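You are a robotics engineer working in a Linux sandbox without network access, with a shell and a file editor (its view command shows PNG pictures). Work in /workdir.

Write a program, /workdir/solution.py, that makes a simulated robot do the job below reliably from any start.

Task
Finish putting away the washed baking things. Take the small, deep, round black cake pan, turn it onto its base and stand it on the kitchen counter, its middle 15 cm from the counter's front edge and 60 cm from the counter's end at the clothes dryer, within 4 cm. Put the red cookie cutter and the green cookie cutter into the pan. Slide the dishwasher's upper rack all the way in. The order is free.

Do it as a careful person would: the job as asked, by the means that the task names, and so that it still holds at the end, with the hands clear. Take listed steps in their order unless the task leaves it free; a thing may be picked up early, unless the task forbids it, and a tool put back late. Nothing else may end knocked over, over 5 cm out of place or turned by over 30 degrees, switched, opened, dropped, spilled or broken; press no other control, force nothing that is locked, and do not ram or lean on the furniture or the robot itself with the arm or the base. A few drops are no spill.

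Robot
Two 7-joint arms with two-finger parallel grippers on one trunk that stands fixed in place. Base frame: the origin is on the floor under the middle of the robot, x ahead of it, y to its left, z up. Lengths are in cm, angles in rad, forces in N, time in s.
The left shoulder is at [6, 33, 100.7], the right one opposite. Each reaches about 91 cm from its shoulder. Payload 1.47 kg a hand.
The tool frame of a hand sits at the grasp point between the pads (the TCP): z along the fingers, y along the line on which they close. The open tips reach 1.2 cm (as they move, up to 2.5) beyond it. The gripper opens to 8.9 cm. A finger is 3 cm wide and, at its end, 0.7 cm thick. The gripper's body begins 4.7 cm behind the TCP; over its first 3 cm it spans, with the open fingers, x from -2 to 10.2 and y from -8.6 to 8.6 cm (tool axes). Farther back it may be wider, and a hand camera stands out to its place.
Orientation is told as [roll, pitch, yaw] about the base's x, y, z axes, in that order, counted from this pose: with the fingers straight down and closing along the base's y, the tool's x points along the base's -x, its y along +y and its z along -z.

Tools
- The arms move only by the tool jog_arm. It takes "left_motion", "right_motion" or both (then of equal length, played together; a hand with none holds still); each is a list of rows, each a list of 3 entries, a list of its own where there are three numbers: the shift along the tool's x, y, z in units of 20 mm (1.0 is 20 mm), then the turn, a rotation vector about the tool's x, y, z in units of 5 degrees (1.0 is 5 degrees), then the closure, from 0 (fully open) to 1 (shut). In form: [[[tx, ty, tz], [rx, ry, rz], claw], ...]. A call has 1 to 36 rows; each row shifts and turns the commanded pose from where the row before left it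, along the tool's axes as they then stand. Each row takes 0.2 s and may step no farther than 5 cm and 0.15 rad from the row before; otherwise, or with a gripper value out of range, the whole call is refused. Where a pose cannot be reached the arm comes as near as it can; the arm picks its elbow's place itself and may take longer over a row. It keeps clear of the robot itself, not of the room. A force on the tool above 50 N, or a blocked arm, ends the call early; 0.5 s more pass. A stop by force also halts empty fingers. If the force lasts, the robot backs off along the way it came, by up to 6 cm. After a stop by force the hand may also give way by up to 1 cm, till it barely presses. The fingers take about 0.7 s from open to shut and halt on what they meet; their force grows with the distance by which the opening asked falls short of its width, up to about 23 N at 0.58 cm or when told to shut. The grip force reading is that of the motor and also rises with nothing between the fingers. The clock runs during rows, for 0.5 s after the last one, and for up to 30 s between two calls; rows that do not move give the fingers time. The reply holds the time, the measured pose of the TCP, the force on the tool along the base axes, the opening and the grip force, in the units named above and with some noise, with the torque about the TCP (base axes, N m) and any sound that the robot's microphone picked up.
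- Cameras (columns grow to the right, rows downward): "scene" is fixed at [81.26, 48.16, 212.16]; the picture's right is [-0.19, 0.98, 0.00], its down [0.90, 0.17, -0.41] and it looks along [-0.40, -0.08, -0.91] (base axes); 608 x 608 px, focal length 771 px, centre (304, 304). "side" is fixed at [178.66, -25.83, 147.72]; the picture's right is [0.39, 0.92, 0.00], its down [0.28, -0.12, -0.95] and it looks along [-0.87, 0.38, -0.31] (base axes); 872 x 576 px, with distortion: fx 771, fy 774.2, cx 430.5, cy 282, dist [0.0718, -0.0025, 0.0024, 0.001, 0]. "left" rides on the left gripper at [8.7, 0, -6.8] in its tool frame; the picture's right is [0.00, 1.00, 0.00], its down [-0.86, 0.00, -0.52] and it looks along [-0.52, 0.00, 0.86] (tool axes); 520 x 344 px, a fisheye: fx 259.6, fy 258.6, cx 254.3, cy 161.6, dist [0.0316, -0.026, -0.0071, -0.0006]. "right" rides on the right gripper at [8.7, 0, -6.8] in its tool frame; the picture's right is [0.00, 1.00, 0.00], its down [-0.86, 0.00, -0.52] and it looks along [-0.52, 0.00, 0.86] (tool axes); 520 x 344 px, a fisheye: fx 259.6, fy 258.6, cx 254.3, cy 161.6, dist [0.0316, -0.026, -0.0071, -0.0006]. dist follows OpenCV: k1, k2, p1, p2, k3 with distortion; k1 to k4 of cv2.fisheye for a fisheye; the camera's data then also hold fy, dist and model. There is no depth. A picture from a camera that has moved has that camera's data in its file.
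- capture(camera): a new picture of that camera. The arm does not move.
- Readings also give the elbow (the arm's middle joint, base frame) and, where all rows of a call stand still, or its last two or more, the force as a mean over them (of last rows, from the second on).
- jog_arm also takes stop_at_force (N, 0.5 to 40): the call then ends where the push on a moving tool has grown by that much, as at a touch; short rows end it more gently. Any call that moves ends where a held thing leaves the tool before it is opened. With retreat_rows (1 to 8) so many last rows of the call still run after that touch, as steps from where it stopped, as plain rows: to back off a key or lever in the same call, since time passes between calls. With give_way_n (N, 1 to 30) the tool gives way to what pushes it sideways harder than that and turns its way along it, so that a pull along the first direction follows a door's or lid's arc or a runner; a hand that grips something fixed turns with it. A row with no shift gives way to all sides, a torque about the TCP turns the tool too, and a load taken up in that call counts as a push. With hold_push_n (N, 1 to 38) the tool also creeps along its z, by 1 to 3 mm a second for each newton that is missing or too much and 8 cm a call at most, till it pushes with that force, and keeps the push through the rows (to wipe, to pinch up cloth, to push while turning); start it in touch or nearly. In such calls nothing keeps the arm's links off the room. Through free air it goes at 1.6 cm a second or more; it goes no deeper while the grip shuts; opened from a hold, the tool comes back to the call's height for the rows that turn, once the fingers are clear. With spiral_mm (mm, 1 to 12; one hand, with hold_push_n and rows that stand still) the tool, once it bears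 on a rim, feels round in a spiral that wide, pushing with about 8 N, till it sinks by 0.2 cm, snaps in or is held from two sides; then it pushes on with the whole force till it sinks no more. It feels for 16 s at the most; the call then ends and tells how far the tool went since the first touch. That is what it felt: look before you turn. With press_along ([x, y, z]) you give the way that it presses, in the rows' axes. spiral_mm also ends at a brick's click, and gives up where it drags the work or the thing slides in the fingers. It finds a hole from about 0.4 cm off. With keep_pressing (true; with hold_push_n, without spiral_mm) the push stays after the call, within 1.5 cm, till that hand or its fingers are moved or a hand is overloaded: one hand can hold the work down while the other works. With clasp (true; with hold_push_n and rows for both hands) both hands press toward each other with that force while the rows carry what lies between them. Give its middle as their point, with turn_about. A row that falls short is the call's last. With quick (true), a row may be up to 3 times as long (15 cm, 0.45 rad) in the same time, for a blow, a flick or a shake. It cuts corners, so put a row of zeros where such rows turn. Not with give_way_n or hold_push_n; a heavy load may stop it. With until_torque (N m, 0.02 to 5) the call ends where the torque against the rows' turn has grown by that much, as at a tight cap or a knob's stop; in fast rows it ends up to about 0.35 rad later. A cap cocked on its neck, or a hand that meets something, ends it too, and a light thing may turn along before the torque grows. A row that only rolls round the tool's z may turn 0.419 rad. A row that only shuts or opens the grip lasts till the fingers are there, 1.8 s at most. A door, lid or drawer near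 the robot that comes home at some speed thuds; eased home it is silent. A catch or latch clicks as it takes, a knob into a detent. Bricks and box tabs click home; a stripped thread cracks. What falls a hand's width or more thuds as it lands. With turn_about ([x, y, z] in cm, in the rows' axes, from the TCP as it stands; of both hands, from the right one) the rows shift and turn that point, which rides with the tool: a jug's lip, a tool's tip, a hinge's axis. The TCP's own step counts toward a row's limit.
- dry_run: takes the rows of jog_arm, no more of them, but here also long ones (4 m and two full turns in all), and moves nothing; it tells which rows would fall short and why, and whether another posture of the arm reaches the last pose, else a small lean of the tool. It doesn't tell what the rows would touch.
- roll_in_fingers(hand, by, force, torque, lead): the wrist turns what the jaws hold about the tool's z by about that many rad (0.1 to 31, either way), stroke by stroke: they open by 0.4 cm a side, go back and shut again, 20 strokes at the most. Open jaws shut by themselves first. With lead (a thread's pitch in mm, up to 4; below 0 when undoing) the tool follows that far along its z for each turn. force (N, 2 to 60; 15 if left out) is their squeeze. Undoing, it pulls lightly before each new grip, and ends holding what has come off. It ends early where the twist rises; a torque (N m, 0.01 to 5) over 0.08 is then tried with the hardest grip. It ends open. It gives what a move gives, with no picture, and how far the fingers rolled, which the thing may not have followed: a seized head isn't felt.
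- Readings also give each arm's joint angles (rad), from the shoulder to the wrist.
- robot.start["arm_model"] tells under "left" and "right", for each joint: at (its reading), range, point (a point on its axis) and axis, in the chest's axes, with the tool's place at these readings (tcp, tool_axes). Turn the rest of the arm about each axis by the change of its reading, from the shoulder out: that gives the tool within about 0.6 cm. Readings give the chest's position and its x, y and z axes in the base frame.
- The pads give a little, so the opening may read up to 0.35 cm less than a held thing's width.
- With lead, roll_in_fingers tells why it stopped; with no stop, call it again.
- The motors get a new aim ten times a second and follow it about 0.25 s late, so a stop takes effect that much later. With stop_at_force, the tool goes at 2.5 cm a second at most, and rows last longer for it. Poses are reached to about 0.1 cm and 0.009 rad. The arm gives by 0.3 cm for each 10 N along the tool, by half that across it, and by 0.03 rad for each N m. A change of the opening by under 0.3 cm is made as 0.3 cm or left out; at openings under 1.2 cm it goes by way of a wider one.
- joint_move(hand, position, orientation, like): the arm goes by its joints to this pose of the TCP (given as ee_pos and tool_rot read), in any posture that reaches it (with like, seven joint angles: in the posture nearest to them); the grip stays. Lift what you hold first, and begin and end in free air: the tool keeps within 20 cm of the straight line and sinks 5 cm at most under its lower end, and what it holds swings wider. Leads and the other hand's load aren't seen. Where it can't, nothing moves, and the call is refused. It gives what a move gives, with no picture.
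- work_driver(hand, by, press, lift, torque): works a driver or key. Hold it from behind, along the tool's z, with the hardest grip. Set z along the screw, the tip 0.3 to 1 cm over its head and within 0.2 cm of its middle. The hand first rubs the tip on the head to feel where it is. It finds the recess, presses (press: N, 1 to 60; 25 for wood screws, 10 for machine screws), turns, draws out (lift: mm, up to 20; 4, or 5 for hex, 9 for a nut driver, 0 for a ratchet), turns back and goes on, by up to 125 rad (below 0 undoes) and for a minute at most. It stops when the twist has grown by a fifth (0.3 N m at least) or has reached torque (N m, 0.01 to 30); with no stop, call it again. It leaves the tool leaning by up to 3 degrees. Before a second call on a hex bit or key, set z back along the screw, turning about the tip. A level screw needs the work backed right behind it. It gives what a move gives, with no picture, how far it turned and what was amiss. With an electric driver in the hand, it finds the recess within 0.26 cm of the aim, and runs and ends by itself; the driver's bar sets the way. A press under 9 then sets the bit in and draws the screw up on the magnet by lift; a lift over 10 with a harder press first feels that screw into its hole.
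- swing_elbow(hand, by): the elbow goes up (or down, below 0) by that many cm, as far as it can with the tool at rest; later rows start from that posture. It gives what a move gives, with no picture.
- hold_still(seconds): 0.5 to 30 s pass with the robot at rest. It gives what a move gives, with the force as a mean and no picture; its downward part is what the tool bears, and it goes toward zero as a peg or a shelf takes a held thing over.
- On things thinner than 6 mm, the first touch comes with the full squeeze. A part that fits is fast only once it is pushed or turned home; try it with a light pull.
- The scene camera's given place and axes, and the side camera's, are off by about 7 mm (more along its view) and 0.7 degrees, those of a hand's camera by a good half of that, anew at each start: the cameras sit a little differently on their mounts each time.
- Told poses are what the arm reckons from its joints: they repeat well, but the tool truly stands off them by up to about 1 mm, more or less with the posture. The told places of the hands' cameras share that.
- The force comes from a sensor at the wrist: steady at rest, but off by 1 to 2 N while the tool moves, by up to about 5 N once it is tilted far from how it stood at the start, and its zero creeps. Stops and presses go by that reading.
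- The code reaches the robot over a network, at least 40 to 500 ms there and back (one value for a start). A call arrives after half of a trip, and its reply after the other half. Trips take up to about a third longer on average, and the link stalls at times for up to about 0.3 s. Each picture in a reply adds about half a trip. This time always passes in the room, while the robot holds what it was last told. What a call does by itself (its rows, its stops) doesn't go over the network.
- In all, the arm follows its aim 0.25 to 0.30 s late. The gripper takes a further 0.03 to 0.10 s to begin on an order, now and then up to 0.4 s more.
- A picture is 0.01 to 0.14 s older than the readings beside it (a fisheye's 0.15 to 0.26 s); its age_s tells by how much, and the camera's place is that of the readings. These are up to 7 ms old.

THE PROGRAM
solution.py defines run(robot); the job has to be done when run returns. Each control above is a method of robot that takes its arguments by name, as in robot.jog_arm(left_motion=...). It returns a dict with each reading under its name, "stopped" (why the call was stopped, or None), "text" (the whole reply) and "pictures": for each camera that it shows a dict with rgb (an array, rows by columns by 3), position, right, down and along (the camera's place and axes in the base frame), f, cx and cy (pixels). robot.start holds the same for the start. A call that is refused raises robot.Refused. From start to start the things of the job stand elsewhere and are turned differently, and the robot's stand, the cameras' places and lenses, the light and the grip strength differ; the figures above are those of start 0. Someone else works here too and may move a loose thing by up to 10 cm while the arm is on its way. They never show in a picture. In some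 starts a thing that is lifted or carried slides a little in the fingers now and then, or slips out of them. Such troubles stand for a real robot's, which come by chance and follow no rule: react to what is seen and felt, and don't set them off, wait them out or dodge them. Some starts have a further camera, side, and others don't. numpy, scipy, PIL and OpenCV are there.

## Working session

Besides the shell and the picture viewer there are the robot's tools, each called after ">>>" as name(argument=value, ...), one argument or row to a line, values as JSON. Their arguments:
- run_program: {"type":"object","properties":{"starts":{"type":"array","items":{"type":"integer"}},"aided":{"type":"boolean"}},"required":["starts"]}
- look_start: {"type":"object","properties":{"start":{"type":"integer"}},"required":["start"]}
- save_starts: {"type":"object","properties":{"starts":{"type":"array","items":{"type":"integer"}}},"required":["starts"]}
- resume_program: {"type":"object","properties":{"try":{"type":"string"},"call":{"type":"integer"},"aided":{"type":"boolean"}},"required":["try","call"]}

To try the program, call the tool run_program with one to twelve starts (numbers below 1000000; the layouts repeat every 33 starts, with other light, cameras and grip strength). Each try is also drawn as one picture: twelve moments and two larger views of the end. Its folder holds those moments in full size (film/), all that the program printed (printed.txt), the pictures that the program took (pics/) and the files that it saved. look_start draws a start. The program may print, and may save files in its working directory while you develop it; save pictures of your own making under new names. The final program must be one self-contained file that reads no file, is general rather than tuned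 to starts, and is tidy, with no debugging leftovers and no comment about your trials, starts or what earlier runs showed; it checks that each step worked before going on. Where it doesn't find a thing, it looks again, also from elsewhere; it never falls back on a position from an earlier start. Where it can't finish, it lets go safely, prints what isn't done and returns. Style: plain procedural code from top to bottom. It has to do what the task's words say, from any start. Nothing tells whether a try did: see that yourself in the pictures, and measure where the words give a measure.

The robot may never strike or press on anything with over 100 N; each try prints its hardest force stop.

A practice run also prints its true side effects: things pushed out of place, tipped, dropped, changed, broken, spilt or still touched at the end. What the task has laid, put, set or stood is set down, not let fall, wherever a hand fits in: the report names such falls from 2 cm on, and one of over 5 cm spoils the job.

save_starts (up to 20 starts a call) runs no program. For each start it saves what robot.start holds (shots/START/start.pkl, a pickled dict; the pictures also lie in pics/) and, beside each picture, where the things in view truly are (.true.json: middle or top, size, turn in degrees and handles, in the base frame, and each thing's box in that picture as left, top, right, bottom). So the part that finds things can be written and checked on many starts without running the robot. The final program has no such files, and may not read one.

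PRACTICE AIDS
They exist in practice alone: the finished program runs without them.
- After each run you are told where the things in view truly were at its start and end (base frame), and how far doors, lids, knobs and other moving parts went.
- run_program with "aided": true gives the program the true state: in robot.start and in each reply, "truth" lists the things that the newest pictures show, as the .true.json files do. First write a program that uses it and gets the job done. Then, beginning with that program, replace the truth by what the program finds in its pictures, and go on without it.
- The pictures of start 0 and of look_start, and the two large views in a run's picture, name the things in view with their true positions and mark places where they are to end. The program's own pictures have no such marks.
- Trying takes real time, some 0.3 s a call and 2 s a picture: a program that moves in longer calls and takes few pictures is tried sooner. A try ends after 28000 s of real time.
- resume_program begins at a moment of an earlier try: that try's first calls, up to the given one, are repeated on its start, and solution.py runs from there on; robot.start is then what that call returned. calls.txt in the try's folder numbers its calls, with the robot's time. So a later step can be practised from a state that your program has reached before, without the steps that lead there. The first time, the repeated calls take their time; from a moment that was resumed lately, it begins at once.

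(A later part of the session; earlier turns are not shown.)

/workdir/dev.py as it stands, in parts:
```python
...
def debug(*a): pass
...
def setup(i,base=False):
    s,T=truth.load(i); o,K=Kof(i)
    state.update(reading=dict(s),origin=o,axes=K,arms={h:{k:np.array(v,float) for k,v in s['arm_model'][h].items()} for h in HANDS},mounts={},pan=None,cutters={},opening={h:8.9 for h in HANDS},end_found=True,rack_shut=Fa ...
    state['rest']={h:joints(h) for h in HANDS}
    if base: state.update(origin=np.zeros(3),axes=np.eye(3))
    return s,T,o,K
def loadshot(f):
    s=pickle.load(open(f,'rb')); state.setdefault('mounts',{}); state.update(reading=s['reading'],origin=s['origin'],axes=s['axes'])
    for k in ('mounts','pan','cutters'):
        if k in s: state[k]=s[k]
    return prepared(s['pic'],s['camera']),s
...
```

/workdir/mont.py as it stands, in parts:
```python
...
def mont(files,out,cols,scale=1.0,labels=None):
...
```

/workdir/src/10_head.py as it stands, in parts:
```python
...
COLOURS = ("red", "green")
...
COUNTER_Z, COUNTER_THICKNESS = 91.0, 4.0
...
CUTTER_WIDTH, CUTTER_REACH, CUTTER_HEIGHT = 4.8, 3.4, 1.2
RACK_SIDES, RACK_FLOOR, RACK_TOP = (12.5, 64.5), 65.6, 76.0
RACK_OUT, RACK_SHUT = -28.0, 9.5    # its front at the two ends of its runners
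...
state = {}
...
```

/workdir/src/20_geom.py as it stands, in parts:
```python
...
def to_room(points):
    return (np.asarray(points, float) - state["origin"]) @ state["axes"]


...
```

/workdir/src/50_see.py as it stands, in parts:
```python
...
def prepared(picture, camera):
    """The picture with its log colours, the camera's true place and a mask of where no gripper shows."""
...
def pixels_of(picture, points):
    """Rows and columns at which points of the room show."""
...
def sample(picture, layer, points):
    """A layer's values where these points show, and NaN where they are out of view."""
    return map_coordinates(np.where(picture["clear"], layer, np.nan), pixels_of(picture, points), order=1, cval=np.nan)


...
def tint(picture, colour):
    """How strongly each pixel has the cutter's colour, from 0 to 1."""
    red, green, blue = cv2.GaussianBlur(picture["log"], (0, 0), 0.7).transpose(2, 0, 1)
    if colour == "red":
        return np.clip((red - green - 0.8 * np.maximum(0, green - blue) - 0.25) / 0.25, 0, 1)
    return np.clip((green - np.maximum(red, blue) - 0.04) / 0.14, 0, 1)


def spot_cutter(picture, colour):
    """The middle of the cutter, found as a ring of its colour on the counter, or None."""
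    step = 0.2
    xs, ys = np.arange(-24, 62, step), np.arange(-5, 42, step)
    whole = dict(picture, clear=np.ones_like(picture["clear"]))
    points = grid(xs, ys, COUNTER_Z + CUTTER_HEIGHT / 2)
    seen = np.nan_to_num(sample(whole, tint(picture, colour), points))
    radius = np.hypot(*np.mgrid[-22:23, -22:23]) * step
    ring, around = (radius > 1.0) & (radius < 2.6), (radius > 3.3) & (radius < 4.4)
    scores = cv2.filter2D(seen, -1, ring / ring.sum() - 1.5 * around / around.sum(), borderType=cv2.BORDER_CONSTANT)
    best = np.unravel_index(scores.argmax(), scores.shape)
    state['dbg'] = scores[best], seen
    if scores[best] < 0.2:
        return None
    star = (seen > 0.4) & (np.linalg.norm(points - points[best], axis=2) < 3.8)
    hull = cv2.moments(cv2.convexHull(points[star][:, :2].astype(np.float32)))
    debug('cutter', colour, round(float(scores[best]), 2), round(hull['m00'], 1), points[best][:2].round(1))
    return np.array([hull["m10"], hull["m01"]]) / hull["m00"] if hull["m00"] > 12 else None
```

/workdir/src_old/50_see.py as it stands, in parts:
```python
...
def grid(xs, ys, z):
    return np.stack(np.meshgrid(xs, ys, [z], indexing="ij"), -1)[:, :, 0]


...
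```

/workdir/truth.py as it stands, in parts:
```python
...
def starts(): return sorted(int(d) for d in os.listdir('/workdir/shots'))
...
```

View /workdir/v/a.png

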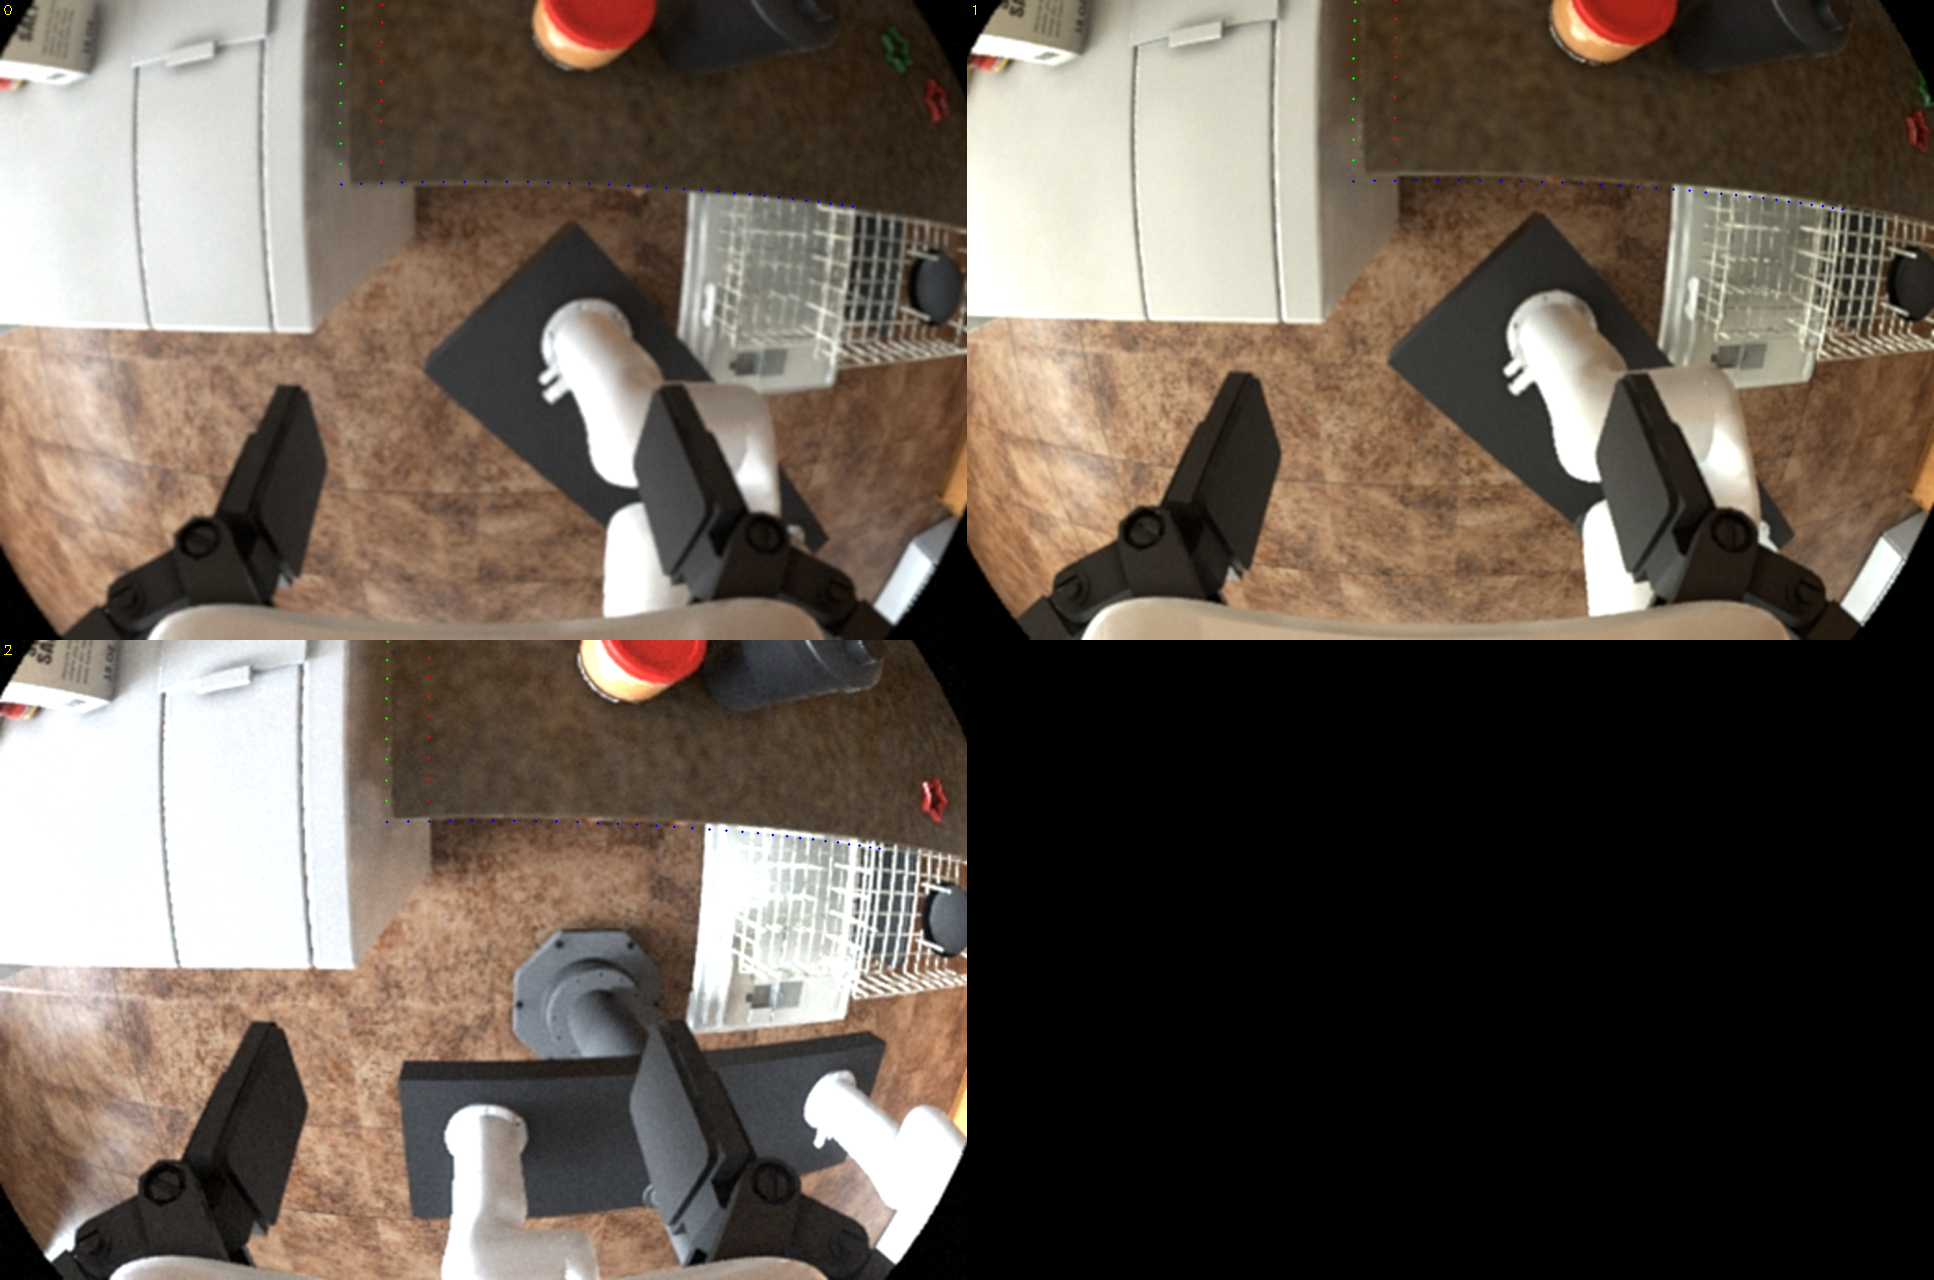

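```bash
cd /workdir && for i in 1 4 7; do echo == $i; grep -v -e '^swing' -e '^jog' runs/008_start$i/printed.txt | cut -c1-220; done
```

```text
== 1
room origin [34.65 34.65  0.  ] heading -45.00 robot [ -0. -49.   0.] mounts {'left': [-0.21, -0.04, -0.36], 'right': [0.27, -0.59, 0.28]}
plan a view of the counter's end left 0.67 3 [-35.   -6.4 127.9] [ 0.    0.29 -0.96] [0.   0.96 0.29] None cpu=3
shot 1 left [('cake ', [58.5, -13.0, 73.3], 85, -135.0), ('cooki', [30.0, 17.9, 91.6], 0, -109.0), ('cooki', [20.3, 22.8, 91.6], 0, -34.0)]
end -52.0 
room origin [40.31 28.99  0.  ] heading -45.00 robot [ -8. -49.   0.] mounts {'left': [-0.21, -0.04, -0.36], 'right': [0.27, -0.59, 0.28]}
plan a view of the counter left 0.78 1 [ 22.   -4.4 121.9] [ 0.    0.29 -0.96] [0.   0.96 0.29] None cpu=4
shot 2 left [('cake ', [50.5, -13.0, 73.3], 85, -135.0), ('cooki', [22.0, 17.9, 91.6], 0, -109.0), ('cooki', [12.3, 22.8, 91.6], 0, -34.0)]
room origin [40.62 28.96  0.  ] heading -45.00 robot [ -8.25 -49.2    0.  ] mounts {'left': [-0.21, -0.04, -0.36], 'right': [0.27, -0.59, 0.28]}
cutter red 0.63 25.1 [21.2 17.6] 
cutter green 0.54 25.6 [11.4 22.6] 
cutter red 0.33 9.9 [21.6 17. ] 
shot 3 scene [('cake ', [50.2, -13.2, 73.3], 85, -135.0), ('cooki', [21.7, 17.7, 91.6], 0, -109.0), ('cooki', [12.0, 22.6, 91.6], 0, -34.0)]
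cutter red 0.63 24.6 [21.2 17.6] 
cutter green 0.55 25.6 [11.4 22.6] 
flip [np.float32(1.01), np.float32(0.81)] 
pan in rack [ 49.09 -13.76  73.23] [-1.   -0.    0.07] 1.01 
plan a view of the rack right 6.85 1 [ 26.5 -13.8  95.3] [ 0.78 -0.   -0.63] [ 0.63 -0.    0.78] None cpu=5
shot 4 right [('cake ', [50.2, -13.2, 73.3], 85, -135.0), ('cooki', [21.7, 17.7, 91.6], 0, -109.0), ('cooki', [12.0, 22.6, 91.6], 0, -34.0)]
flip [np.float32(0.98), np.float32(0.6)] 
pan in rack [ 50.24 -13.35  73.06] [-1.    0.02  0.07] 0.98 
plan the pan left 3.91 3 [ 41.1 -18.2  82. ] [ 0.87  0.48 -0.14] [ 0.47 -0.88 -0.08] (array([0., 0., 1.]), -30, 1, 0) cpu=11
shot 5 left [('cake ', [50.2, -13.2, 73.3], 85, -135.0), ('cooki', [21.7, 17.7, 91.6], 0, -109.0), ('cooki', [12.0, 22.6, 91.6], 0, -34.0)]
pan close [ 50.25 -12.74  73.2 ] [-0.995  0.022  0.093] 0.83 
shot 6 left [('cake ', [50.4, -13.1, 85.0], 86, -134.0), ('cooki', [21.7, 17.7, 91.6], 0, -109.0), ('cooki', [12.0, 22.6, 91.6], 0, -34.0)]
shot 7 scene [('cake ', [28.6, -13.1, 98.1], 3, -136.0), ('cooki', [21.7, 17.7, 91.6], 0, -109.0), ('cooki', [12.0, 22.6, 91.6], 0, -34.0)]
cutter red 0.63 23.9 [21.2 17.6] 
cutter green 0.55 25.6 [11.4 22.6] 
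shot 8 left [('cake ', [0.2, 14.7, 96.3], 3, -136.0), ('cooki', [21.7, 17.7, 91.6], 0, -109.0), ('cooki', [12.0, 22.6, 91.6], 0, -34.0)]
set down [0.   0.01 0.05] 
plan a view of the counter left 0.42 1 [ -6.4  15.  113.9] [ 0.29 -0.   -0.96] [ 0.96 -0.    0.29] None cpu=12
shot 9 left [('cake ', [0.3, 14.8, 93.1], 0, -137.0), ('cooki', [21.7, 17.7, 91.6], 0, -109.0), ('cooki', [12.0, 22.6, 91.6], 0, -34.0)]
pan on counter [8.00e-02 1.47e+01 9.31e+01] 1.25 
cutter green 0.42 18.4 [11.4 22.6] 
plan the green cutter left 1.77 1 [  9.1  21.5 102.5] [ 0.22  0.13 -0.97] [0.84 0.48 0.26] (210, 15) cpu=19
shot 10 left [('cake ', [0.3, 14.8, 93.1], 0, -137.0), ('cooki', [21.7, 17.7, 91.6], 0, -109.0), ('cooki', [12.0, 22.6, 91.6], 0, -34.0)]
cutter red 0.59 24.5 [21.6 17.8] 
cutter green 0.44 24.8 [11.8 22.6] 
grip green [210] 4.9 
drop 0.65 [-3. 13.] [ 0.05  0.03 -1.  ] [ 0.5  -0.87  0.  ] 
shot 11 left [('cake ', [0.3, 14.8, 93.1], 0, -137.0), ('cooki', [21.7, 17.7, 91.6], 0, -109.0), ('cooki', [-3.3, 12.6, 96.8], 10, -15.0)]
set down [0.01 0.09 0.29] 
plan a view of the counter left 0.07 1 [ -5.4  11.5 113.9] [ 0.25  0.15 -0.96] [0.83 0.48 0.29] None cpu=20
shot 12 left [('cake ', [0.3, 14.8, 93.1], 0, -137.0), ('cooki', [21.7, 17.7, 91.6], 0, -109.0), ('cooki', [-3.3, 12.7, 92.0], 0, -13.0)]
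pan on counter [4.000e-02 1.463e+01 9.310e+01] 1.24 
cutter green 0.22 19.2 [-6.6 10.8] 
Trouble: no arm has a clear way to the green cutter
Trouble: no arm has a clear way to the green cutter
Trouble: no arm has a clear way to the green cutter
Trouble: no arm has a clear way to the green cutter
Trouble: no arm has a clear way to the green cutter
Trouble: no arm has a clear way to the green cutter
Not done: the red cutter is not in the pan; the green cutter is not in the pan; the upper rack is not in
== 4
room origin [34.65 34.65  0.  ] heading -45.00 robot [ -0. -49.   0.] mounts {'left': [0.06, 0.2, -0.08], 'right': [-0.12, 0.11, -0.61]}
plan a view of the counter's end left 0.7 3 [-35.   -6.4 127.9] [ 0.    0.29 -0.96] [0.   0.96 0.29] None cpu=3
shot 1 left [('cake ', [63.4, -13.0, 73.3], 85, -135.0), ('cooki', [33.4, 13.3, 91.6], 0, 76.0), ('cooki', [38.4, 21.2, 91.6], 0, 118.0)]
end -46.75 
room origin [44.02 25.28  0.  ] heading -45.00 robot [-13.25 -49.     0.  ] mounts {'left': [0.06, 0.2, -0.08], 'right': [-0.12, 0.11, -0.61]}
plan a view of the counter right 2.08 1 [ 22.  -13.2 118.7] [ 0.    0.56 -0.83] [0.   0.83 0.56] None cpu=4
shot 2 right [('cake ', [50.2, -13.0, 73.3], 85, -135.0), ('cooki', [20.2, 13.3, 91.6], 0, 76.0), ('cooki', [25.1, 21.2, 91.6], 0, 118.0)]
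room origin [44.87 26.13  0.  ] heading -45.60 robot [-12.72 -50.34   0.  ] mounts {'left': [0.06, 0.2, -0.08], 'right': [-0.12, 0.11, -0.61]}
cutter red 0.62 24.4 [19.4 12. ] 
cutter green 0.64 27.1 [24.2 20. ] 
cutter red 0.76 26.3 [20.2 12.8] 
cutter green 0.3 6.1 [25.4 20. ] 
shot 3 scene [('cake ', [50.3, -13.7, 73.3], 85, -135.0), ('cooki', [20.1, 12.3, 91.6], 0, 76.0), ('cooki', [24.9, 20.3, 91.6], 0, 118.0)]
cutter red 0.62 24.4 [19.4 12. ] 
cutter green 0.64 27.2 [24.2 20. ] 
flip [np.float32(0.9), np.float32(0.73)] 
pan in rack [ 49.29 -14.37  73.27] [-1.    0.01  0.05] 0.9 
plan a view of the rack right 6.79 1 [ 26.7 -14.4  95.3] [ 0.78 -0.   -0.63] [ 0.63 -0.    0.78] None cpu=5
shot 4 right [('cake ', [50.3, -13.7, 73.3], 85, -135.0), ('cooki', [20.1, 12.3, 91.6], 0, 76.0), ('cooki', [24.9, 20.3, 91.6], 0, 118.0)]
flip [np.float32(1.01), np.float32(0.62)] 
pan in rack [ 51.06 -13.85  73.15] [-1.   -0.01  0.06] 1.01 
plan the pan right 5.28 1 [ 43.6 -16.1  84.3] [ 0.67  0.59 -0.45] [-0.73  0.64 -0.26] (array([-0.01195278,  0.49898471,  0.86652835]), -45, -1, -30) cpu=10
shot 5 right [('cake ', [50.3, -13.7, 73.3], 85, -135.0), ('cooki', [20.1, 12.3, 91.6], 0, 76.0), ('cooki', [24.9, 20.3, 91.6], 0, 118.0)]
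pan close [ 50.43 -13.42  73.15] [-0.992 -0.01   0.126] 1.19 
shot 6 right [('cake ', [50.3, -13.5, 85.3], 84, -133.0), ('cooki', [20.1, 12.3, 91.6], 0, 76.0), ('cooki', [24.9, 20.3, 91.6], 0, 118.0)]
shot 7 scene [('cake ', [28.9, -13.6, 98.5], 2, -133.0), ('cooki', [20.1, 12.3, 91.6], 0, 76.0), ('cooki', [24.9, 20.3, 91.6], 0, 118.0)]
cutter red 0.62 24.3 [19.4 12. ] 
cutter green 0.64 27.2 [24.2 20. ] 
shot 8 right [('cake ', [0.3, 14.7, 96.4], 2, -163.0), ('cooki', [20.1, 12.3, 91.6], 0, 76.0), ('cooki', [24.9, 20.3, 91.6], 0, 118.0)]
set down [-0.    0.07 -0.43] 
plan a view of the counter left 0.36 1 [  3.2   9.5 113.9] [-0.15  0.25 -0.96] [-0.48  0.83  0.29] None cpu=12
shot 9 left [('cake ', [0.2, 14.8, 93.1], 0, -163.0), ('cooki', [20.1, 12.3, 91.6], 0, 76.0), ('cooki', [24.9, 20.3, 91.6], 0, 118.0)]
pan on counter [1.000e-02 1.495e+01 9.310e+01] 1.55 
cutter red 0.62 24.9 [20.  12.8] 
cutter green 0.78 29.2 [24.8 20.6] 
plan the red cutter left 1.28 1 [ 19.9  12.8 102.5] [ 0.  0. -1.] [-0.26  0.97  0.  ] (285, 0) cpu=22
shot 10 left [('cake ', [0.2, 14.8, 93.1], 0, -163.0), ('cooki', [20.1, 12.3, 91.6], 0, 76.0), ('cooki', [24.9, 20.3, 91.6], 0, 118.0)]
cutter red 0.52 24.2 [20.  12.4] 
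cutter green 0.54 27.0 [25.  20.4] 
grip red [285] 4.84 
drop 2.57 [ 1.8 11.9] [ 0.  0. -1.] [0.87 0.5  0.  ] 
shot 11 left [('cake ', [0.2, 14.8, 93.1], 0, -163.0), ('cooki', [2.3, 11.0, 96.6], 0, 74.0), ('cooki', [24.9, 20.3, 91.6], 0, 118.0)]
set down [0.09 0.07 0.16] 
plan a view of the counter left 0.15 1 [  0.    8.6 113.9] [ 0.    0.29 -0.96] [0.   0.96 0.29] None cpu=23
shot 12 left [('cake ', [0.2, 14.6, 93.1], 0, -163.0), ('cooki', [2.4, 11.1, 92.0], 0, 74.0), ('cooki', [24.9, 20.3, 91.6], 0, 118.0)]
pan on counter [ 0.19 14.87 93.1 ] 1.42 
cutter red 0.34 32.3 [ 2.8 11. ] 
cutter green 0.8 30.1 [25.2 20.6] 
plan the green cutter left 2.39 3 [ 22.9  20.6 102.5] [ 0.26  0.   -0.97] [-0.97  0.   -0.26] (0, -15) cpu=28
shot 13 left [('cake ', [0.2, 14.6, 93.1], 0, -163.0), ('cooki', [2.4, 11.1, 92.0], 0, 74.0), ('cooki', [24.9, 20.3, 91.6], 0, 118.0)]
cutter green 0.71 29.2 [24.8 20.2] 
grip green [0] 4.88 
drop 1.8 [-2.3 17.4] [ 0.04 -0.04 -1.  ] [0.71 0.71 0.  ] 
shot 14 left [('cake ', [0.2, 14.6, 93.1], 0, -163.0), ('cooki', [2.4, 11.1, 92.0], 0, 74.0), ('cooki', [-2.4, 17.5, 97.0], 12, 88.0)]
set down [ 0.03 -0.1   0.17] 
plan a view of the counter left 0.19 1 [  3.4   9.4 113.9] [-0.15  0.25 -0.96] [-0.48  0.83  0.29] None cpu=29
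shot 15 left [('cake ', [0.2, 14.6, 93.1], 0, -163.0), ('cooki', [2.4, 11.1, 92.0], 0, 74.0), ('cooki', [-2.5, 17.4, 92.0], 0, 92.0)]
pan on counter [6.000e-02 1.483e+01 9.310e+01] 1.39 
cutter red 0.49 29.3 [ 2.4 11.2] 
cutter green 0.4 30.4 [-2.6 17.8] 
plan the rack right 2.33 1 [ 38.5 -34.4  76.4] [ 0.    0.98 -0.17] [ 0.   -0.17 -0.98] ((array([ 38.5       , -34.38900966,  76.42124686]), array([[ 0.        , -1.        ,  0.        ],
       [-0.17364818,  0.        ,  0.98480775],
       [-0.98480775,  0.        , -0.17364818]])), (array([38.5       ,  7.11099034, 76.42124686]), array([[ 0.        , -1.        ,  0.        ],
       [-0.17364818,  0.        ,  0.98480775],
       [-0.98480775,  0.        , -0.17364818]]))) cpu=30
shot 16 right [('cake ', [0.2, 14.6, 93.1], 0, -163.0), ('cooki', [2.4, 11.1, 92.0], 0, 74.0), ('cooki', [-2.5, 17.4, 92.0], 0, 92.0)]
shot 17 right [('cake ', [0.2, 14.6, 93.1], 0, -163.0), ('cooki', [2.4, 11.1, 92.0], 0, 74.0), ('cooki', [-2.5, 17.4, 92.0], 0, 92.0)]
shot 18 right [('cake ', [0.2, 14.6, 93.1], 0, -163.0), ('cooki', [2.4, 11.1, 92.0], 0, 74.0), ('cooki', [-2.5, 17.4, 92.0], 0, 92.0)]
Done.
== 7
room origin [54.  0.  0.] heading -90.00 robot [  0. -54.   0.] mounts {'left': [0.08, 0.04, 0.32], 'right': [0.18, -0.34, 0.19]}
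plan a view of the counter's end left 0.54 1 [-35.   -6.4 127.9] [ 0.    0.29 -0.96] [0.   0.96 0.29] None cpu=3
shot 1 left [('cake ', [63.4, -13.0, 73.3], 85, 180.0), ('cooki', [27.6, 7.4, 91.6], 0, 91.0), ('cooki', [53.2, 2.4, 91.6], 0, -36.0)]
end -47.0 
room origin [ 54. -13.   0.] heading -90.00 robot [-13. -54.   0.] mounts {'left': [0.08, 0.04, 0.32], 'right': [0.18, -0.34, 0.19]}
plan a view of the counter right 0.59 1 [ 22.   -4.4 121.9] [ 0.    0.29 -0.96] [0.   0.96 0.29] None cpu=3
shot 2 right [('cake ', [50.4, -13.0, 73.3], 85, 180.0), ('cooki', [14.6, 7.4, 91.6], 0, 91.0), ('cooki', [40.2, 2.4, 91.6], 0, -36.0)]
room origin [ 55. -13.   0.] heading -90.00 robot [-13. -55.   0.] mounts {'left': [0.08, 0.04, 0.32], 'right': [0.18, -0.34, 0.19]}
cutter red 0.75 27.8 [15.   5.8] 
cutter green 0.77 30.7 [40.8  0.4] 
cutter red 0.54 24.4 [14.8  6.8] 
cutter green 0.68 29.3 [40.4  1.8] 
shot 3 scene [('cake ', [50.4, -14.0, 73.3], 85, 180.0), ('cooki', [14.6, 6.4, 91.6], 0, 91.0), ('cooki', [40.2, 1.4, 91.6], 0, -36.0)]
cutter red 0.74 27.8 [15.   5.8] 
cutter green 0.78 30.6 [40.8  0.4] 
flip [np.float32(0.97), np.float32(0.65)] 
pan in rack [ 50.82 -15.24  73.26] [-1.    0.01  0.07] 0.97 
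plan a view of the rack right 6.8 1 [ 28.2 -15.2  95.3] [ 0.78 -0.   -0.63] [ 0.63 -0.    0.78] None cpu=5
shot 4 right [('cake ', [50.4, -14.0, 73.3], 85, 180.0), ('cooki', [14.6, 6.4, 91.6], 0, 91.0), ('cooki', [40.2, 1.4, 91.6], 0, -36.0)]
flip [np.float32(0.98), np.float32(0.58)] 
pan in rack [ 50.68 -13.85  72.98] [-1.    0.02  0.07] 0.98 
plan the pan right 0.97 1 [ 40.8 -16.3  82. ] [ 0.96  0.24 -0.15] [-0.24  0.97  0.04] (array([0., 0., 1.]), -15, -1, 0) cpu=10
shot 5 right [('cake ', [50.4, -14.0, 73.3], 85, 180.0), ('cooki', [14.6, 6.4, 91.6], 0, 91.0), ('cooki', [40.2, 1.4, 91.6], 0, -36.0)]
pan close [ 50.91 -13.7   73.17] [-0.988  0.031  0.149] 1.14 
shot 6 right [('cake ', [50.4, -13.5, 85.0], 84, 180.0), ('cooki', [14.6, 6.4, 91.6], 0, 91.0), ('cooki', [40.2, 1.4, 91.6], 0, -36.0)]
shot 7 scene [('cake ', [29.2, -13.7, 98.3], 6, 177.0), ('cooki', [14.6, 6.4, 91.6], 0, 91.0), ('cooki', [40.2, 1.4, 91.6], 0, -36.0)]
cutter red 0.74 27.8 [15.   5.8] 
cutter green 0.78 30.6 [40.8  0.4] 
shot 8 right [('cake ', [0.3, 14.9, 96.3], 6, 177.0), ('cooki', [14.6, 6.4, 91.6], 0, 91.0), ('cooki', [40.2, 1.4, 91.6], 0, -36.0)]
set down [-0.04 -0.04 -0.47] 
plan a view of the counter right 0.14 1 [ -0.    8.6 113.9] [ 0.    0.29 -0.96] [0.   0.96 0.29] None cpu=11
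shot 9 right [('cake ', [0.3, 15.1, 93.1], 0, 175.0), ('cooki', [14.6, 6.4, 91.6], 0, 91.0), ('cooki', [40.2, 1.4, 91.6], 0, -36.0)]
pan on counter [ 0.26 15.37 93.1 ] 1.47 
cutter red 0.68 26.5 [14.8  6.6] 
cutter green 0.8 33.5 [40.2  1.6] 
plan the red cutter right 1.83 1 [ 14.8   4.4 102.5] [ 0.    0.26 -0.97] [0.   0.97 0.26] (270, 15) cpu=22
shot 10 right [('cake ', [0.3, 15.1, 93.1], 0, 175.0), ('cooki', [14.6, 6.4, 91.6], 0, 91.0), ('cooki', [40.2, 1.4, 91.6], 0, -36.0)]
cutter red 0.5 23.9 [14.6  6.6] 
cutter green 0.77 33.5 [40.2  1.6] 
grip red [270] 4.8 
drop 0.65 [ 0.3 11.9] [ 0.    0.05 -1.  ] [ 1. -0.  0.] 
shot 11 right [('cake ', [0.3, 15.1, 93.1], 0, 175.0), ('cooki', [0.3, 11.8, 97.3], 13, 90.0), ('cooki', [40.2, 1.4, 91.6], 0, -36.0)]
set down [-0.12  0.05  0.04] 
plan a view of the counter right 0.13 1 [  0.3   9.  113.9] [ 0.    0.29 -0.96] [0.   0.96 0.29] None cpu=24
shot 12 right [('cake ', [0.3, 15.1, 93.1], 0, 175.0), ('cooki', [0.2, 11.7, 92.0], 0, 91.0), ('cooki', [40.2, 1.4, 91.6], 0, -36.0)]
pan on counter [ 0.26 15.36 93.1 ] 1.36 
cutter red 0.42 25.1 [ 0.4 12.4] 
cutter green 0.78 34.2 [40.2  1.6] 
plan the green cutter right 8.18 3 [ 34.4  -1.8 100.5] [ 0.58  0.33 -0.74] [-0.64 -0.37 -0.67] (30, -42) cpu=31
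shot 13 right [('cake ', [0.3, 15.1, 93.1], 0, 175.0), ('cooki', [0.2, 11.7, 92.0], 0, 91.0), ('cooki', [40.2, 1.4, 91.6], 0, -36.0)]
cutter green 0.7 36.4 [40.   1.6] 
grip green [30] 5.28 
drop 7.8 [ 0.1 18.9] [ 0.    0.5  -0.87] [-1.  0.  0.] 
shot 14 right [('cake ', [0.3, 15.1, 93.1], 0, 175.0), ('cooki', [0.2, 11.7, 92.0], 0, 91.0), ('cooki', [0.0, 19.7, 96.9], 12, 14.0)]
set down [ 0.05 -0.04  0.15] 
plan a view of the counter right 0.56 1 [  5.8  12.2 113.9] [-0.25  0.15 -0.96] [-0.83  0.48  0.29] None cpu=32
shot 15 right [('cake ', [0.4, 15.6, 93.1], 0, 174.0), ('cooki', [0.3, 12.2, 92.0], 0, 90.0), ('cooki', [0.0, 19.5, 92.0], 0, 8.0)]
pan on counter [ 0.22 15.9  93.1 ] 1.31 
cutter red 0.43 25.1 [ 0.2 12.6] 
cutter green 0.39 28.7 [-0. 20.] 
plan the rack right 2.47 3 [ 46.5 -34.4  76.4] [ 0.    0.98 -0.17] [ 0.   -0.17 -0.98] ((array([ 46.5       , -34.38900966,  76.42124686]), array([[ 0.        , -1.        ,  0.        ],
       [-0.17364818,  0.        ,  0.98480775],
       [-0.98480775,  0.        , -0.17364818]])), (array([46.5       ,  7.11099034, 76.42124686]), array([[ 0.        , -1.        ,  0.        ],
       [-0.17364818,  0.        ,  0.98480775],
       [-0.98480775,  0.        , -0.17364818]]))) cpu=33
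shot 16 right [('cake ', [0.4, 15.6, 93.1], 0, 174.0), ('cooki', [0.3, 12.2, 92.0], 0, 90.0), ('cooki', [0.0, 19.5, 92.0], 0, 8.0)]
shot 17 right [('cake ', [0.4, 15.6, 93.1], 0, 174.0), ('cooki', [0.3, 12.2, 92.0], 0, 90.0), ('cooki', [0.0, 19.5, 92.0], 0, 8.0)]
shot 18 right [('cake ', [0.4, 15.6, 93.1], 0, 174.0), ('cooki', [0.3, 12.2, 92.0], 0, 90.0), ('cooki', [0.0, 19.5, 92.0], 0, 8.0)]
Done.
```

```bash
cd /workdir && cat > t_in.py <<'EOF'
from dev import *
ims=[]
for i,n in ((1,12),(4,15),(7,15),(4,12)):
    pic,s=loadshot(f'runs/008_start{i}/shot_{n:03d}.pkl')
    r,c=pixels_of(pic,np.array([0,15,92.])).astype(int)
    sl=np.s_[max(0,r-85):r+85,c-100:c+100]
    L=cv2.GaussianBlur(pic['log'],(0,0),0.7)
    R,G,B=L.transpose(2,0,1)
    im=cv2.convertScaleAbs(pic['rgb'][:,:,::-1],alpha=3)[sl]
    g=(np.clip((G-np.maximum(R,B)+0.1)/0.3,0,1)*255).astype(np.uint8)[sl]
    g2=(np.clip((G-(R+B)/2+0.1)/0.3,0,1)*255).astype(np.uint8)[sl]
    rr=(np.clip((R-G+0.1)/0.8,0,1)*255).astype(np.uint8)[sl]
    ims+=[im]+[cv2.cvtColor(a,cv2.COLOR_GRAY2BGR) for a in (g,g2,rr)]
    print(pic['rgb'][sl].reshape(-1,3).mean(0), pic['rgb'][r,c])
mont(ims,'v/a.png',4,2)
EOF
python3 t_in.py
```

```text
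[43.3395     37.00147059 29.76594118] [37 33 29]
[27.93185294 22.11973529 15.21579412] [22 19 13]
[28.53020588 23.24544118 17.92458824] [18 12  9]
[39.81261765 32.03311765 23.53932353] [34 29 23]
```

View /workdir/v/a.png

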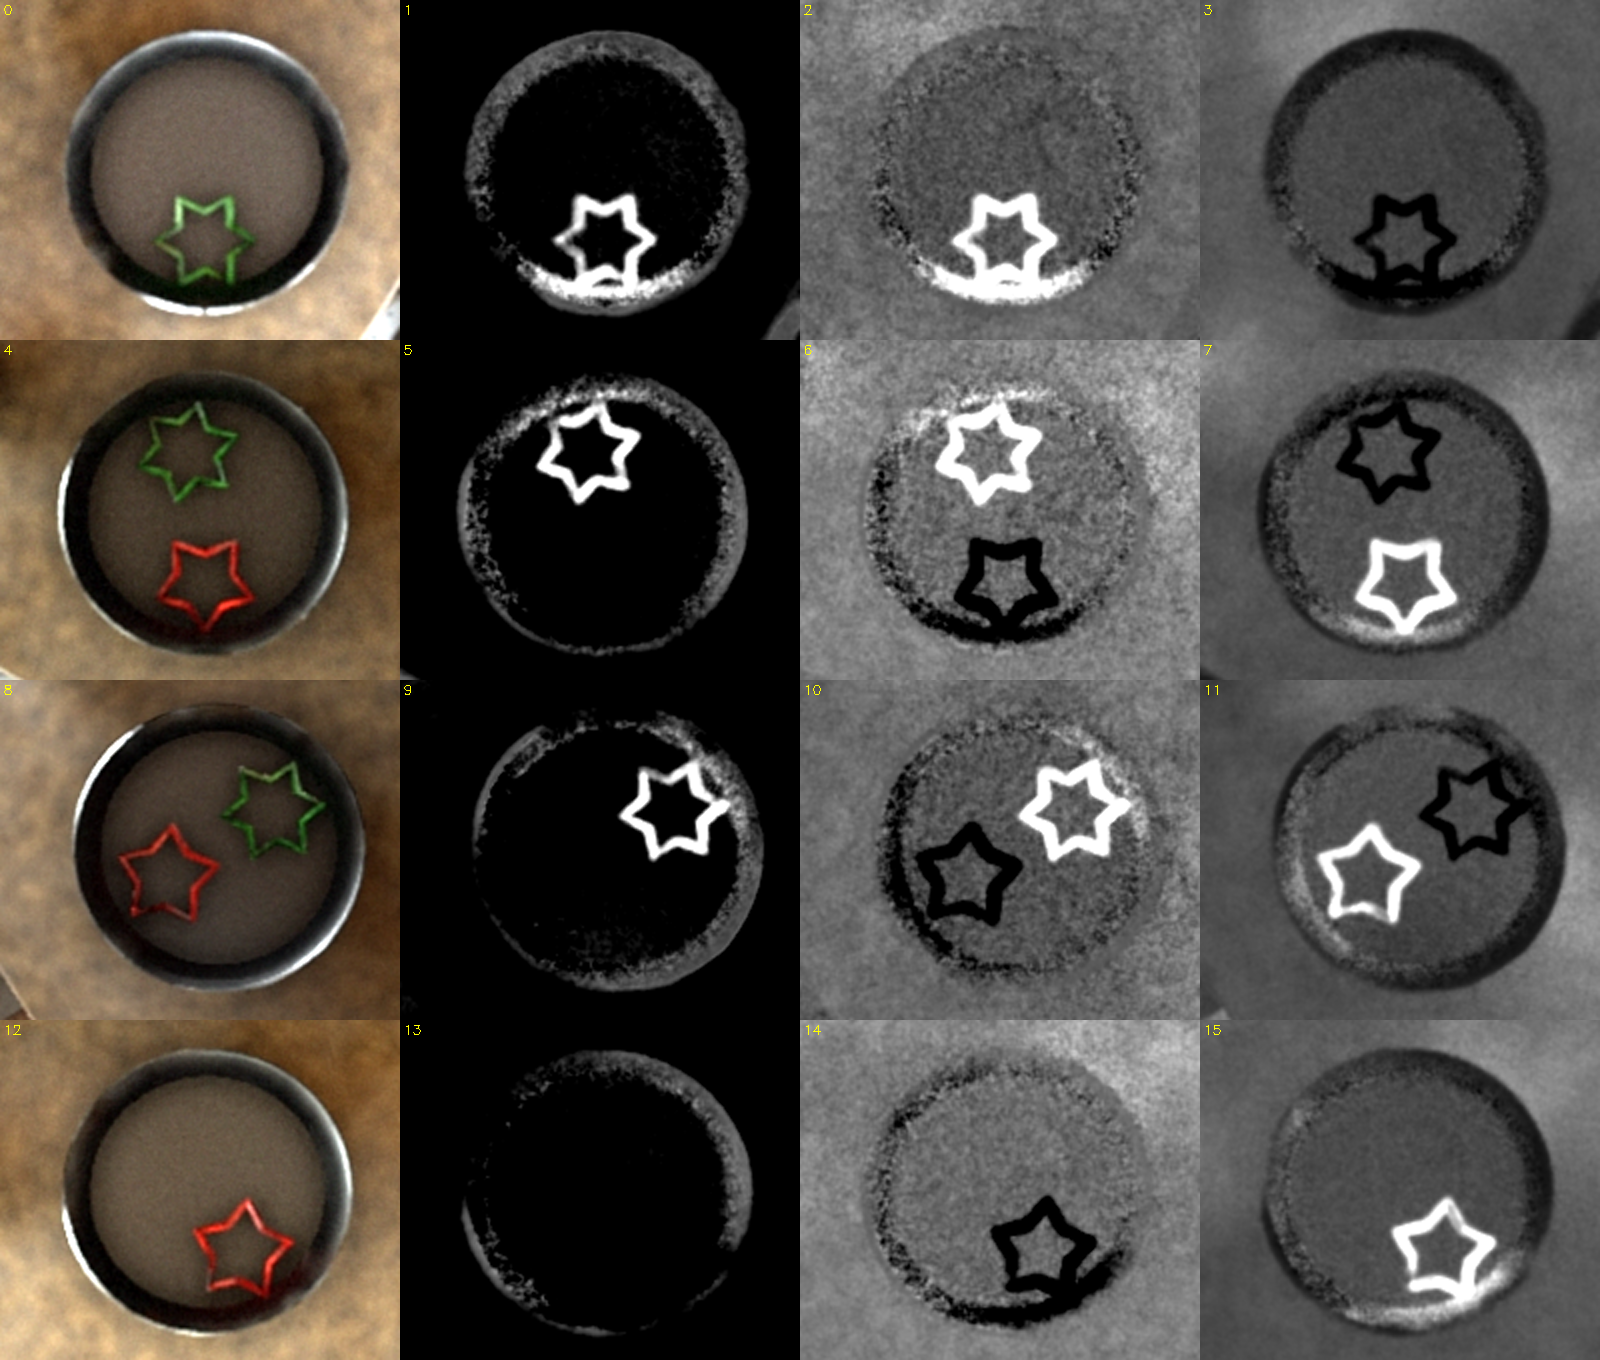

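```bash
cd /workdir && cat > t_star.py <<'EOF'
from dev import *
from scipy.optimize import minimize
def star_pts(n,ro,ri,a,k=8):
    ang=a+np.arange(2*n+1)*np.pi/n; r=np.where(np.arange(2*n+1)%2==0,ro,ri)
    c=np.column_stack([r*np.cos(ang),r*np.sin(ang)])
    return np.linspace(c[:-1],c[1:],k,endpoint=False,axis=1).reshape(-1,2)
for i,n in ((1,12),(4,15),(7,15),(4,12),(4,10),(4,13),(7,10),(1,10)):
    pic,s=loadshot(f'runs/008_start{i}/shot_{n:03d}.pkl')
    pic['clear'][:]=True
    R,G,B=cv2.GaussianBlur(pic['log'],(0,0),1.2).transpose(2,0,1)
    cs=[t for t in s['truth'] if t['name']=='cookie mold']
    for t,(col,m,lay) in zip(cs,(('red',5,R-G),('green',6,G-R))):
        c=to_room(t['centre'])
        def f(p):
            P=star_pts(m,p[2],p[3],p[4])+p[:2]
            return -np.nanmean(sample(pic,lay,np.column_stack([P,np.full(len(P),c[2])])))
        best=min((minimize(f,[c[0],c[1],2.9,1.8,a],method='Powell',bounds=[(c[0]-1,c[0]+1),(c[1]-1,c[1]+1),(2.4,3.4),(1.2,2.3),(a-.3,a+.3)]) for a in np.arange(0,2*np.pi/m,0.25)),key=lambda r:r.fun if np.isfinite(r.fun) else 9)
        head=np.degrees(np.arctan2(state['axes'][1,0],state['axes'][0,0]))
        print(i,n,col,(best.x[:2]-c[:2]).round(2),best.x[2:4].round(2),round((np.degrees(best.x[4])+head-t['yaw'])%(360/m),1),round(best.fun,2))
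EOF
python3 t_star.py 2>&1 | grep -v -i warn
```

```text
  return -np.nanmean(sample(pic,lay,np.column_stack([P,np.full(len(P),c[2])])))
1 12 red [-0.24 -0.24] [2.78 1.62] 59.9 nan
1 12 green [-0.22 -0.1 ] [2.79 1.88] 29.2 -0.24
4 15 red [-0.12  0.25] [2.74 1.87] 36.4 -1.0
4 15 green [-0.13  0.3 ] [2.76 1.88] 30.3 -0.29
7 15 red [-0.12  0.33] [2.79 1.86] 36.3 -0.84
7 15 green [-0.07  0.37] [2.73 1.87] 29.4 -0.3
4 12 red [0.05 0.29] [2.84 1.89] 37.2 -0.91
4 12 green [0.18 0.39] [2.55 1.9 ] 29.2 -0.46
4 10 red [-0.11  0.31] [2.79 1.83] 34.3 -1.01
4 10 green [-0.03  0.13] [2.73 1.83] 29.0 -0.48
4 13 red [-0.24 -0.24] [2.78 1.62] 20.3 nan
4 13 green [-0.18 -0.07] [2.67 1.8 ] 29.1 -0.54
7 10 red [0.16 0.26] [2.84 1.89] 36.3 -1.0
7 10 green [0.01 0.16] [2.64 1.98] 28.7 -0.52
1 10 red [-0.15  0.05] [2.67 1.8 ] 37.0 -0.95
1 10 green [-0.14  0.  ] [2.82 1.87] 29.8 -0.34
```

```bash
cd /workdir && python3 - <<'EOF'
import re
s=open('src/50_see.py').read()
i=s.index('def spot_cutter')
s=s[:i]+'''def star_filter(tips, angle, step):
    """A filter that answers to the outline of a star with so many tips, turned by this angle (rad)."""
    angles = angle + np.arange(2 * tips) * np.pi / tips
    corners = 25 + np.resize(STAR_RADII, 2 * tips)[:, None] / step * np.column_stack([np.cos(angles), np.sin(angles)])
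    drawn = cv2.polylines(np.ones((51, 51), np.uint8), [np.round(16 * corners).astype(np.int32)], True, 0, shift=4)
    off = step * cv2.distanceTransform(drawn, cv2.DIST_L2, 5)
    on, beside = np.exp(-(off / 0.25) ** 2), (off > 0.7) & (off < 1.7)
    return on / on.sum() - beside / beside.sum()


def spot_cutter(picture, colour):
    """The middle of the cutter, found as a star of its colour on the counter, or None."""
    step, tips = 0.2, STAR_TIPS[colour]
    points = grid(np.arange(-25, 62, step), np.arange(-5, 42, step), COUNTER_Z + 0.8)
    whole = dict(picture, clear=np.ones_like(picture["clear"]))
    seen = np.nan_to_num(sample(whole, tint(picture, colour), points))
    scores = np.max([cv2.filter2D(seen, -1, star_filter(tips, angle, step), borderType=cv2.BORDER_CONSTANT)
                     for angle in np.linspace(0, 2 * np.pi / tips, 10, endpoint=False)], 0)
    scores = cv2.GaussianBlur(scores, (0, 0), 1.0)
    best = np.unravel_index(scores.argmax(), scores.shape)
    state['dbg'] = scores[best], seen, points[best][:2]
    debug('cutter', colour, round(float(scores[best]), 2), points[best][:2].round(1))
    return points[best][:2] if scores[best] > 0.4 else None
'''
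open('src/50_see.py','w').write(s)
s=open('src/10_head.py').read()
s=s.replace("RACK_SIDES, RACK_FLOOR","STAR_TIPS, STAR_RADII = {\"red\": 5, \"green\": 6}, (2.8, 1.87)\nRACK_SIDES, RACK_FLOOR")
open('src/10_head.py','w').write(s)
EOF
cat > t_star2.py <<'EOF'
from dev import *
rows=[]
def test(tag,pic,cs):
    for col in COLOURS:
        spot_cutter(pic,col); sc,_,xy=state['dbg']
        if not cs: continue
        d=min((xy-c[:2] for c in cs),key=np.linalg.norm)
        rows.append((tag,col,sc,np.linalg.norm(d),d))
for i in truth.starts():
    s,T,o,K=setup(i)
    cs=[to_room(t['centre']) for t in T if t['name']=='cookie mold']
    for cam_ in ('scene','left','right'): test(f'{i} {cam_}',prepared(s['pictures'][cam_],cam_),cs)
for f in sorted(glob.glob('runs/00[78]*/shot_*.pkl')):
    pic,s=loadshot(f)
    if f.endswith('001.pkl'): continue
    cs=[to_room(t['centre']) for t in s['truth'] or [] if t['name']=='cookie mold']
    test(f[5:-4]+' '+s['camera'],pic,cs)
for r in sorted(rows,key=lambda r:r[2]):
    if r[2]>0.12 and (r[2]<0.62 or r[3]>1.2): print(r[0],r[1],round(float(r[2]),2),round(float(r[3]),1))
print(sum(r[2]>=0.62 for r in rows))
EOF
python3 t_star2.py
```

```text
0 right green 0.12 4.8
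2 right green 0.13 0.9
008_start7/shot_016 right red 0.16 16.3
28 right red 0.19 3.7
008_start4/shot_016 right red 0.2 20.9
008_start4/shot_002 right green 0.29 0.5
008_start7/shot_011 right green 0.31 2.4
008_start7/shot_008 right green 0.32 2.3
7 left red 0.32 0.3
008_start7/shot_014 right green 0.35 19.2
008_start1/shot_011 left green 0.36 10.5
008_start4/shot_011 left red 0.36 0.4
008_start7/shot_011 right red 0.37 10.7
008_start4/shot_014 left green 0.37 0.2
008_start1/shot_002 left red 0.38 0.3
10 right green 0.39 0.5
008_start7/shot_014 right red 0.42 0.3
40 right red 0.43 0.6
33 right red 0.43 1.7
18 right red 0.47 1.3
008_start4/shot_014 left red 0.48 0.4
007_start9/shot_002 left green 0.48 0.3
27 right green 0.49 1.2
32 right green 0.5 1.8
40 left green 0.52 2.0
7 left green 0.52 1.0
008_start1/shot_009 left green 0.52 0.4
13 right green 0.52 1.2
73 left green 0.53 2.3
15 right green 0.53 0.9
008_start1/shot_012 left green 0.53 0.3
7 right red 0.53 0.6
29 left green 0.54 1.4
25 left red 0.54 1.1
4 right green 0.54 1.9
007_start9/shot_010 left green 0.54 0.9
14 left green 0.55 0.8
008_start1/shot_008 left green 0.55 0.4
31 left red 0.55 0.9
17 left red 0.55 0.2
1 right green 0.55 1.0
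14 right green 0.56 1.4
28 right green 0.57 0.4
23 scene green 0.57 2.1
33 right green 0.57 2.3
9 right red 0.58 0.3
12 left red 0.58 0.9
007_start9/shot_003 left green 0.58 0.2
66 right green 0.58 1.6
22 left green 0.59 1.2
1 right red 0.59 0.9
23 left red 0.59 0.5
30 right red 0.59 1.1
22 left red 0.59 1.2
9 right green 0.6 0.2
6 right green 0.6 0.5
008_start1/shot_008 left red 0.6 0.7
008_start7/shot_013 right green 0.61 0.6
30 right green 0.62 0.5
19 right green 0.62 0.2
007_start9/shot_016 left red 0.62 0.6
3 left green 0.62 1.2
66 right red 0.63 1.8
26 left red 0.64 1.6
2 right red 0.65 1.2
4 left green 0.69 1.7
4 right red 0.72 1.7
15 scene red 0.74 1.2
19 scene green 0.75 2.3
0 scene green 0.77 1.9
33 scene green 0.77 1.6
4 left red 0.78 1.4
18 scene green 0.78 1.5
18 scene red 0.78 1.6
13 scene red 0.79 1.4
6 scene red 0.8 1.6
13 scene green 0.8 1.6
19 scene red 0.81 2.0
26 scene red 0.82 1.2
24 scene red 0.82 1.4
8 scene red 0.82 1.4
25 scene green 0.83 2.1
23 scene red 0.83 2.0
6 scene green 0.84 1.7
33 scene red 0.84 1.5
0 scene red 0.84 1.8
24 scene green 0.86 1.4
27 scene red 0.86 2.2
31 scene red 0.87 1.5
12 scene red 0.87 1.4
27 scene green 0.88 1.8
25 scene red 0.89 2.1
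242
```

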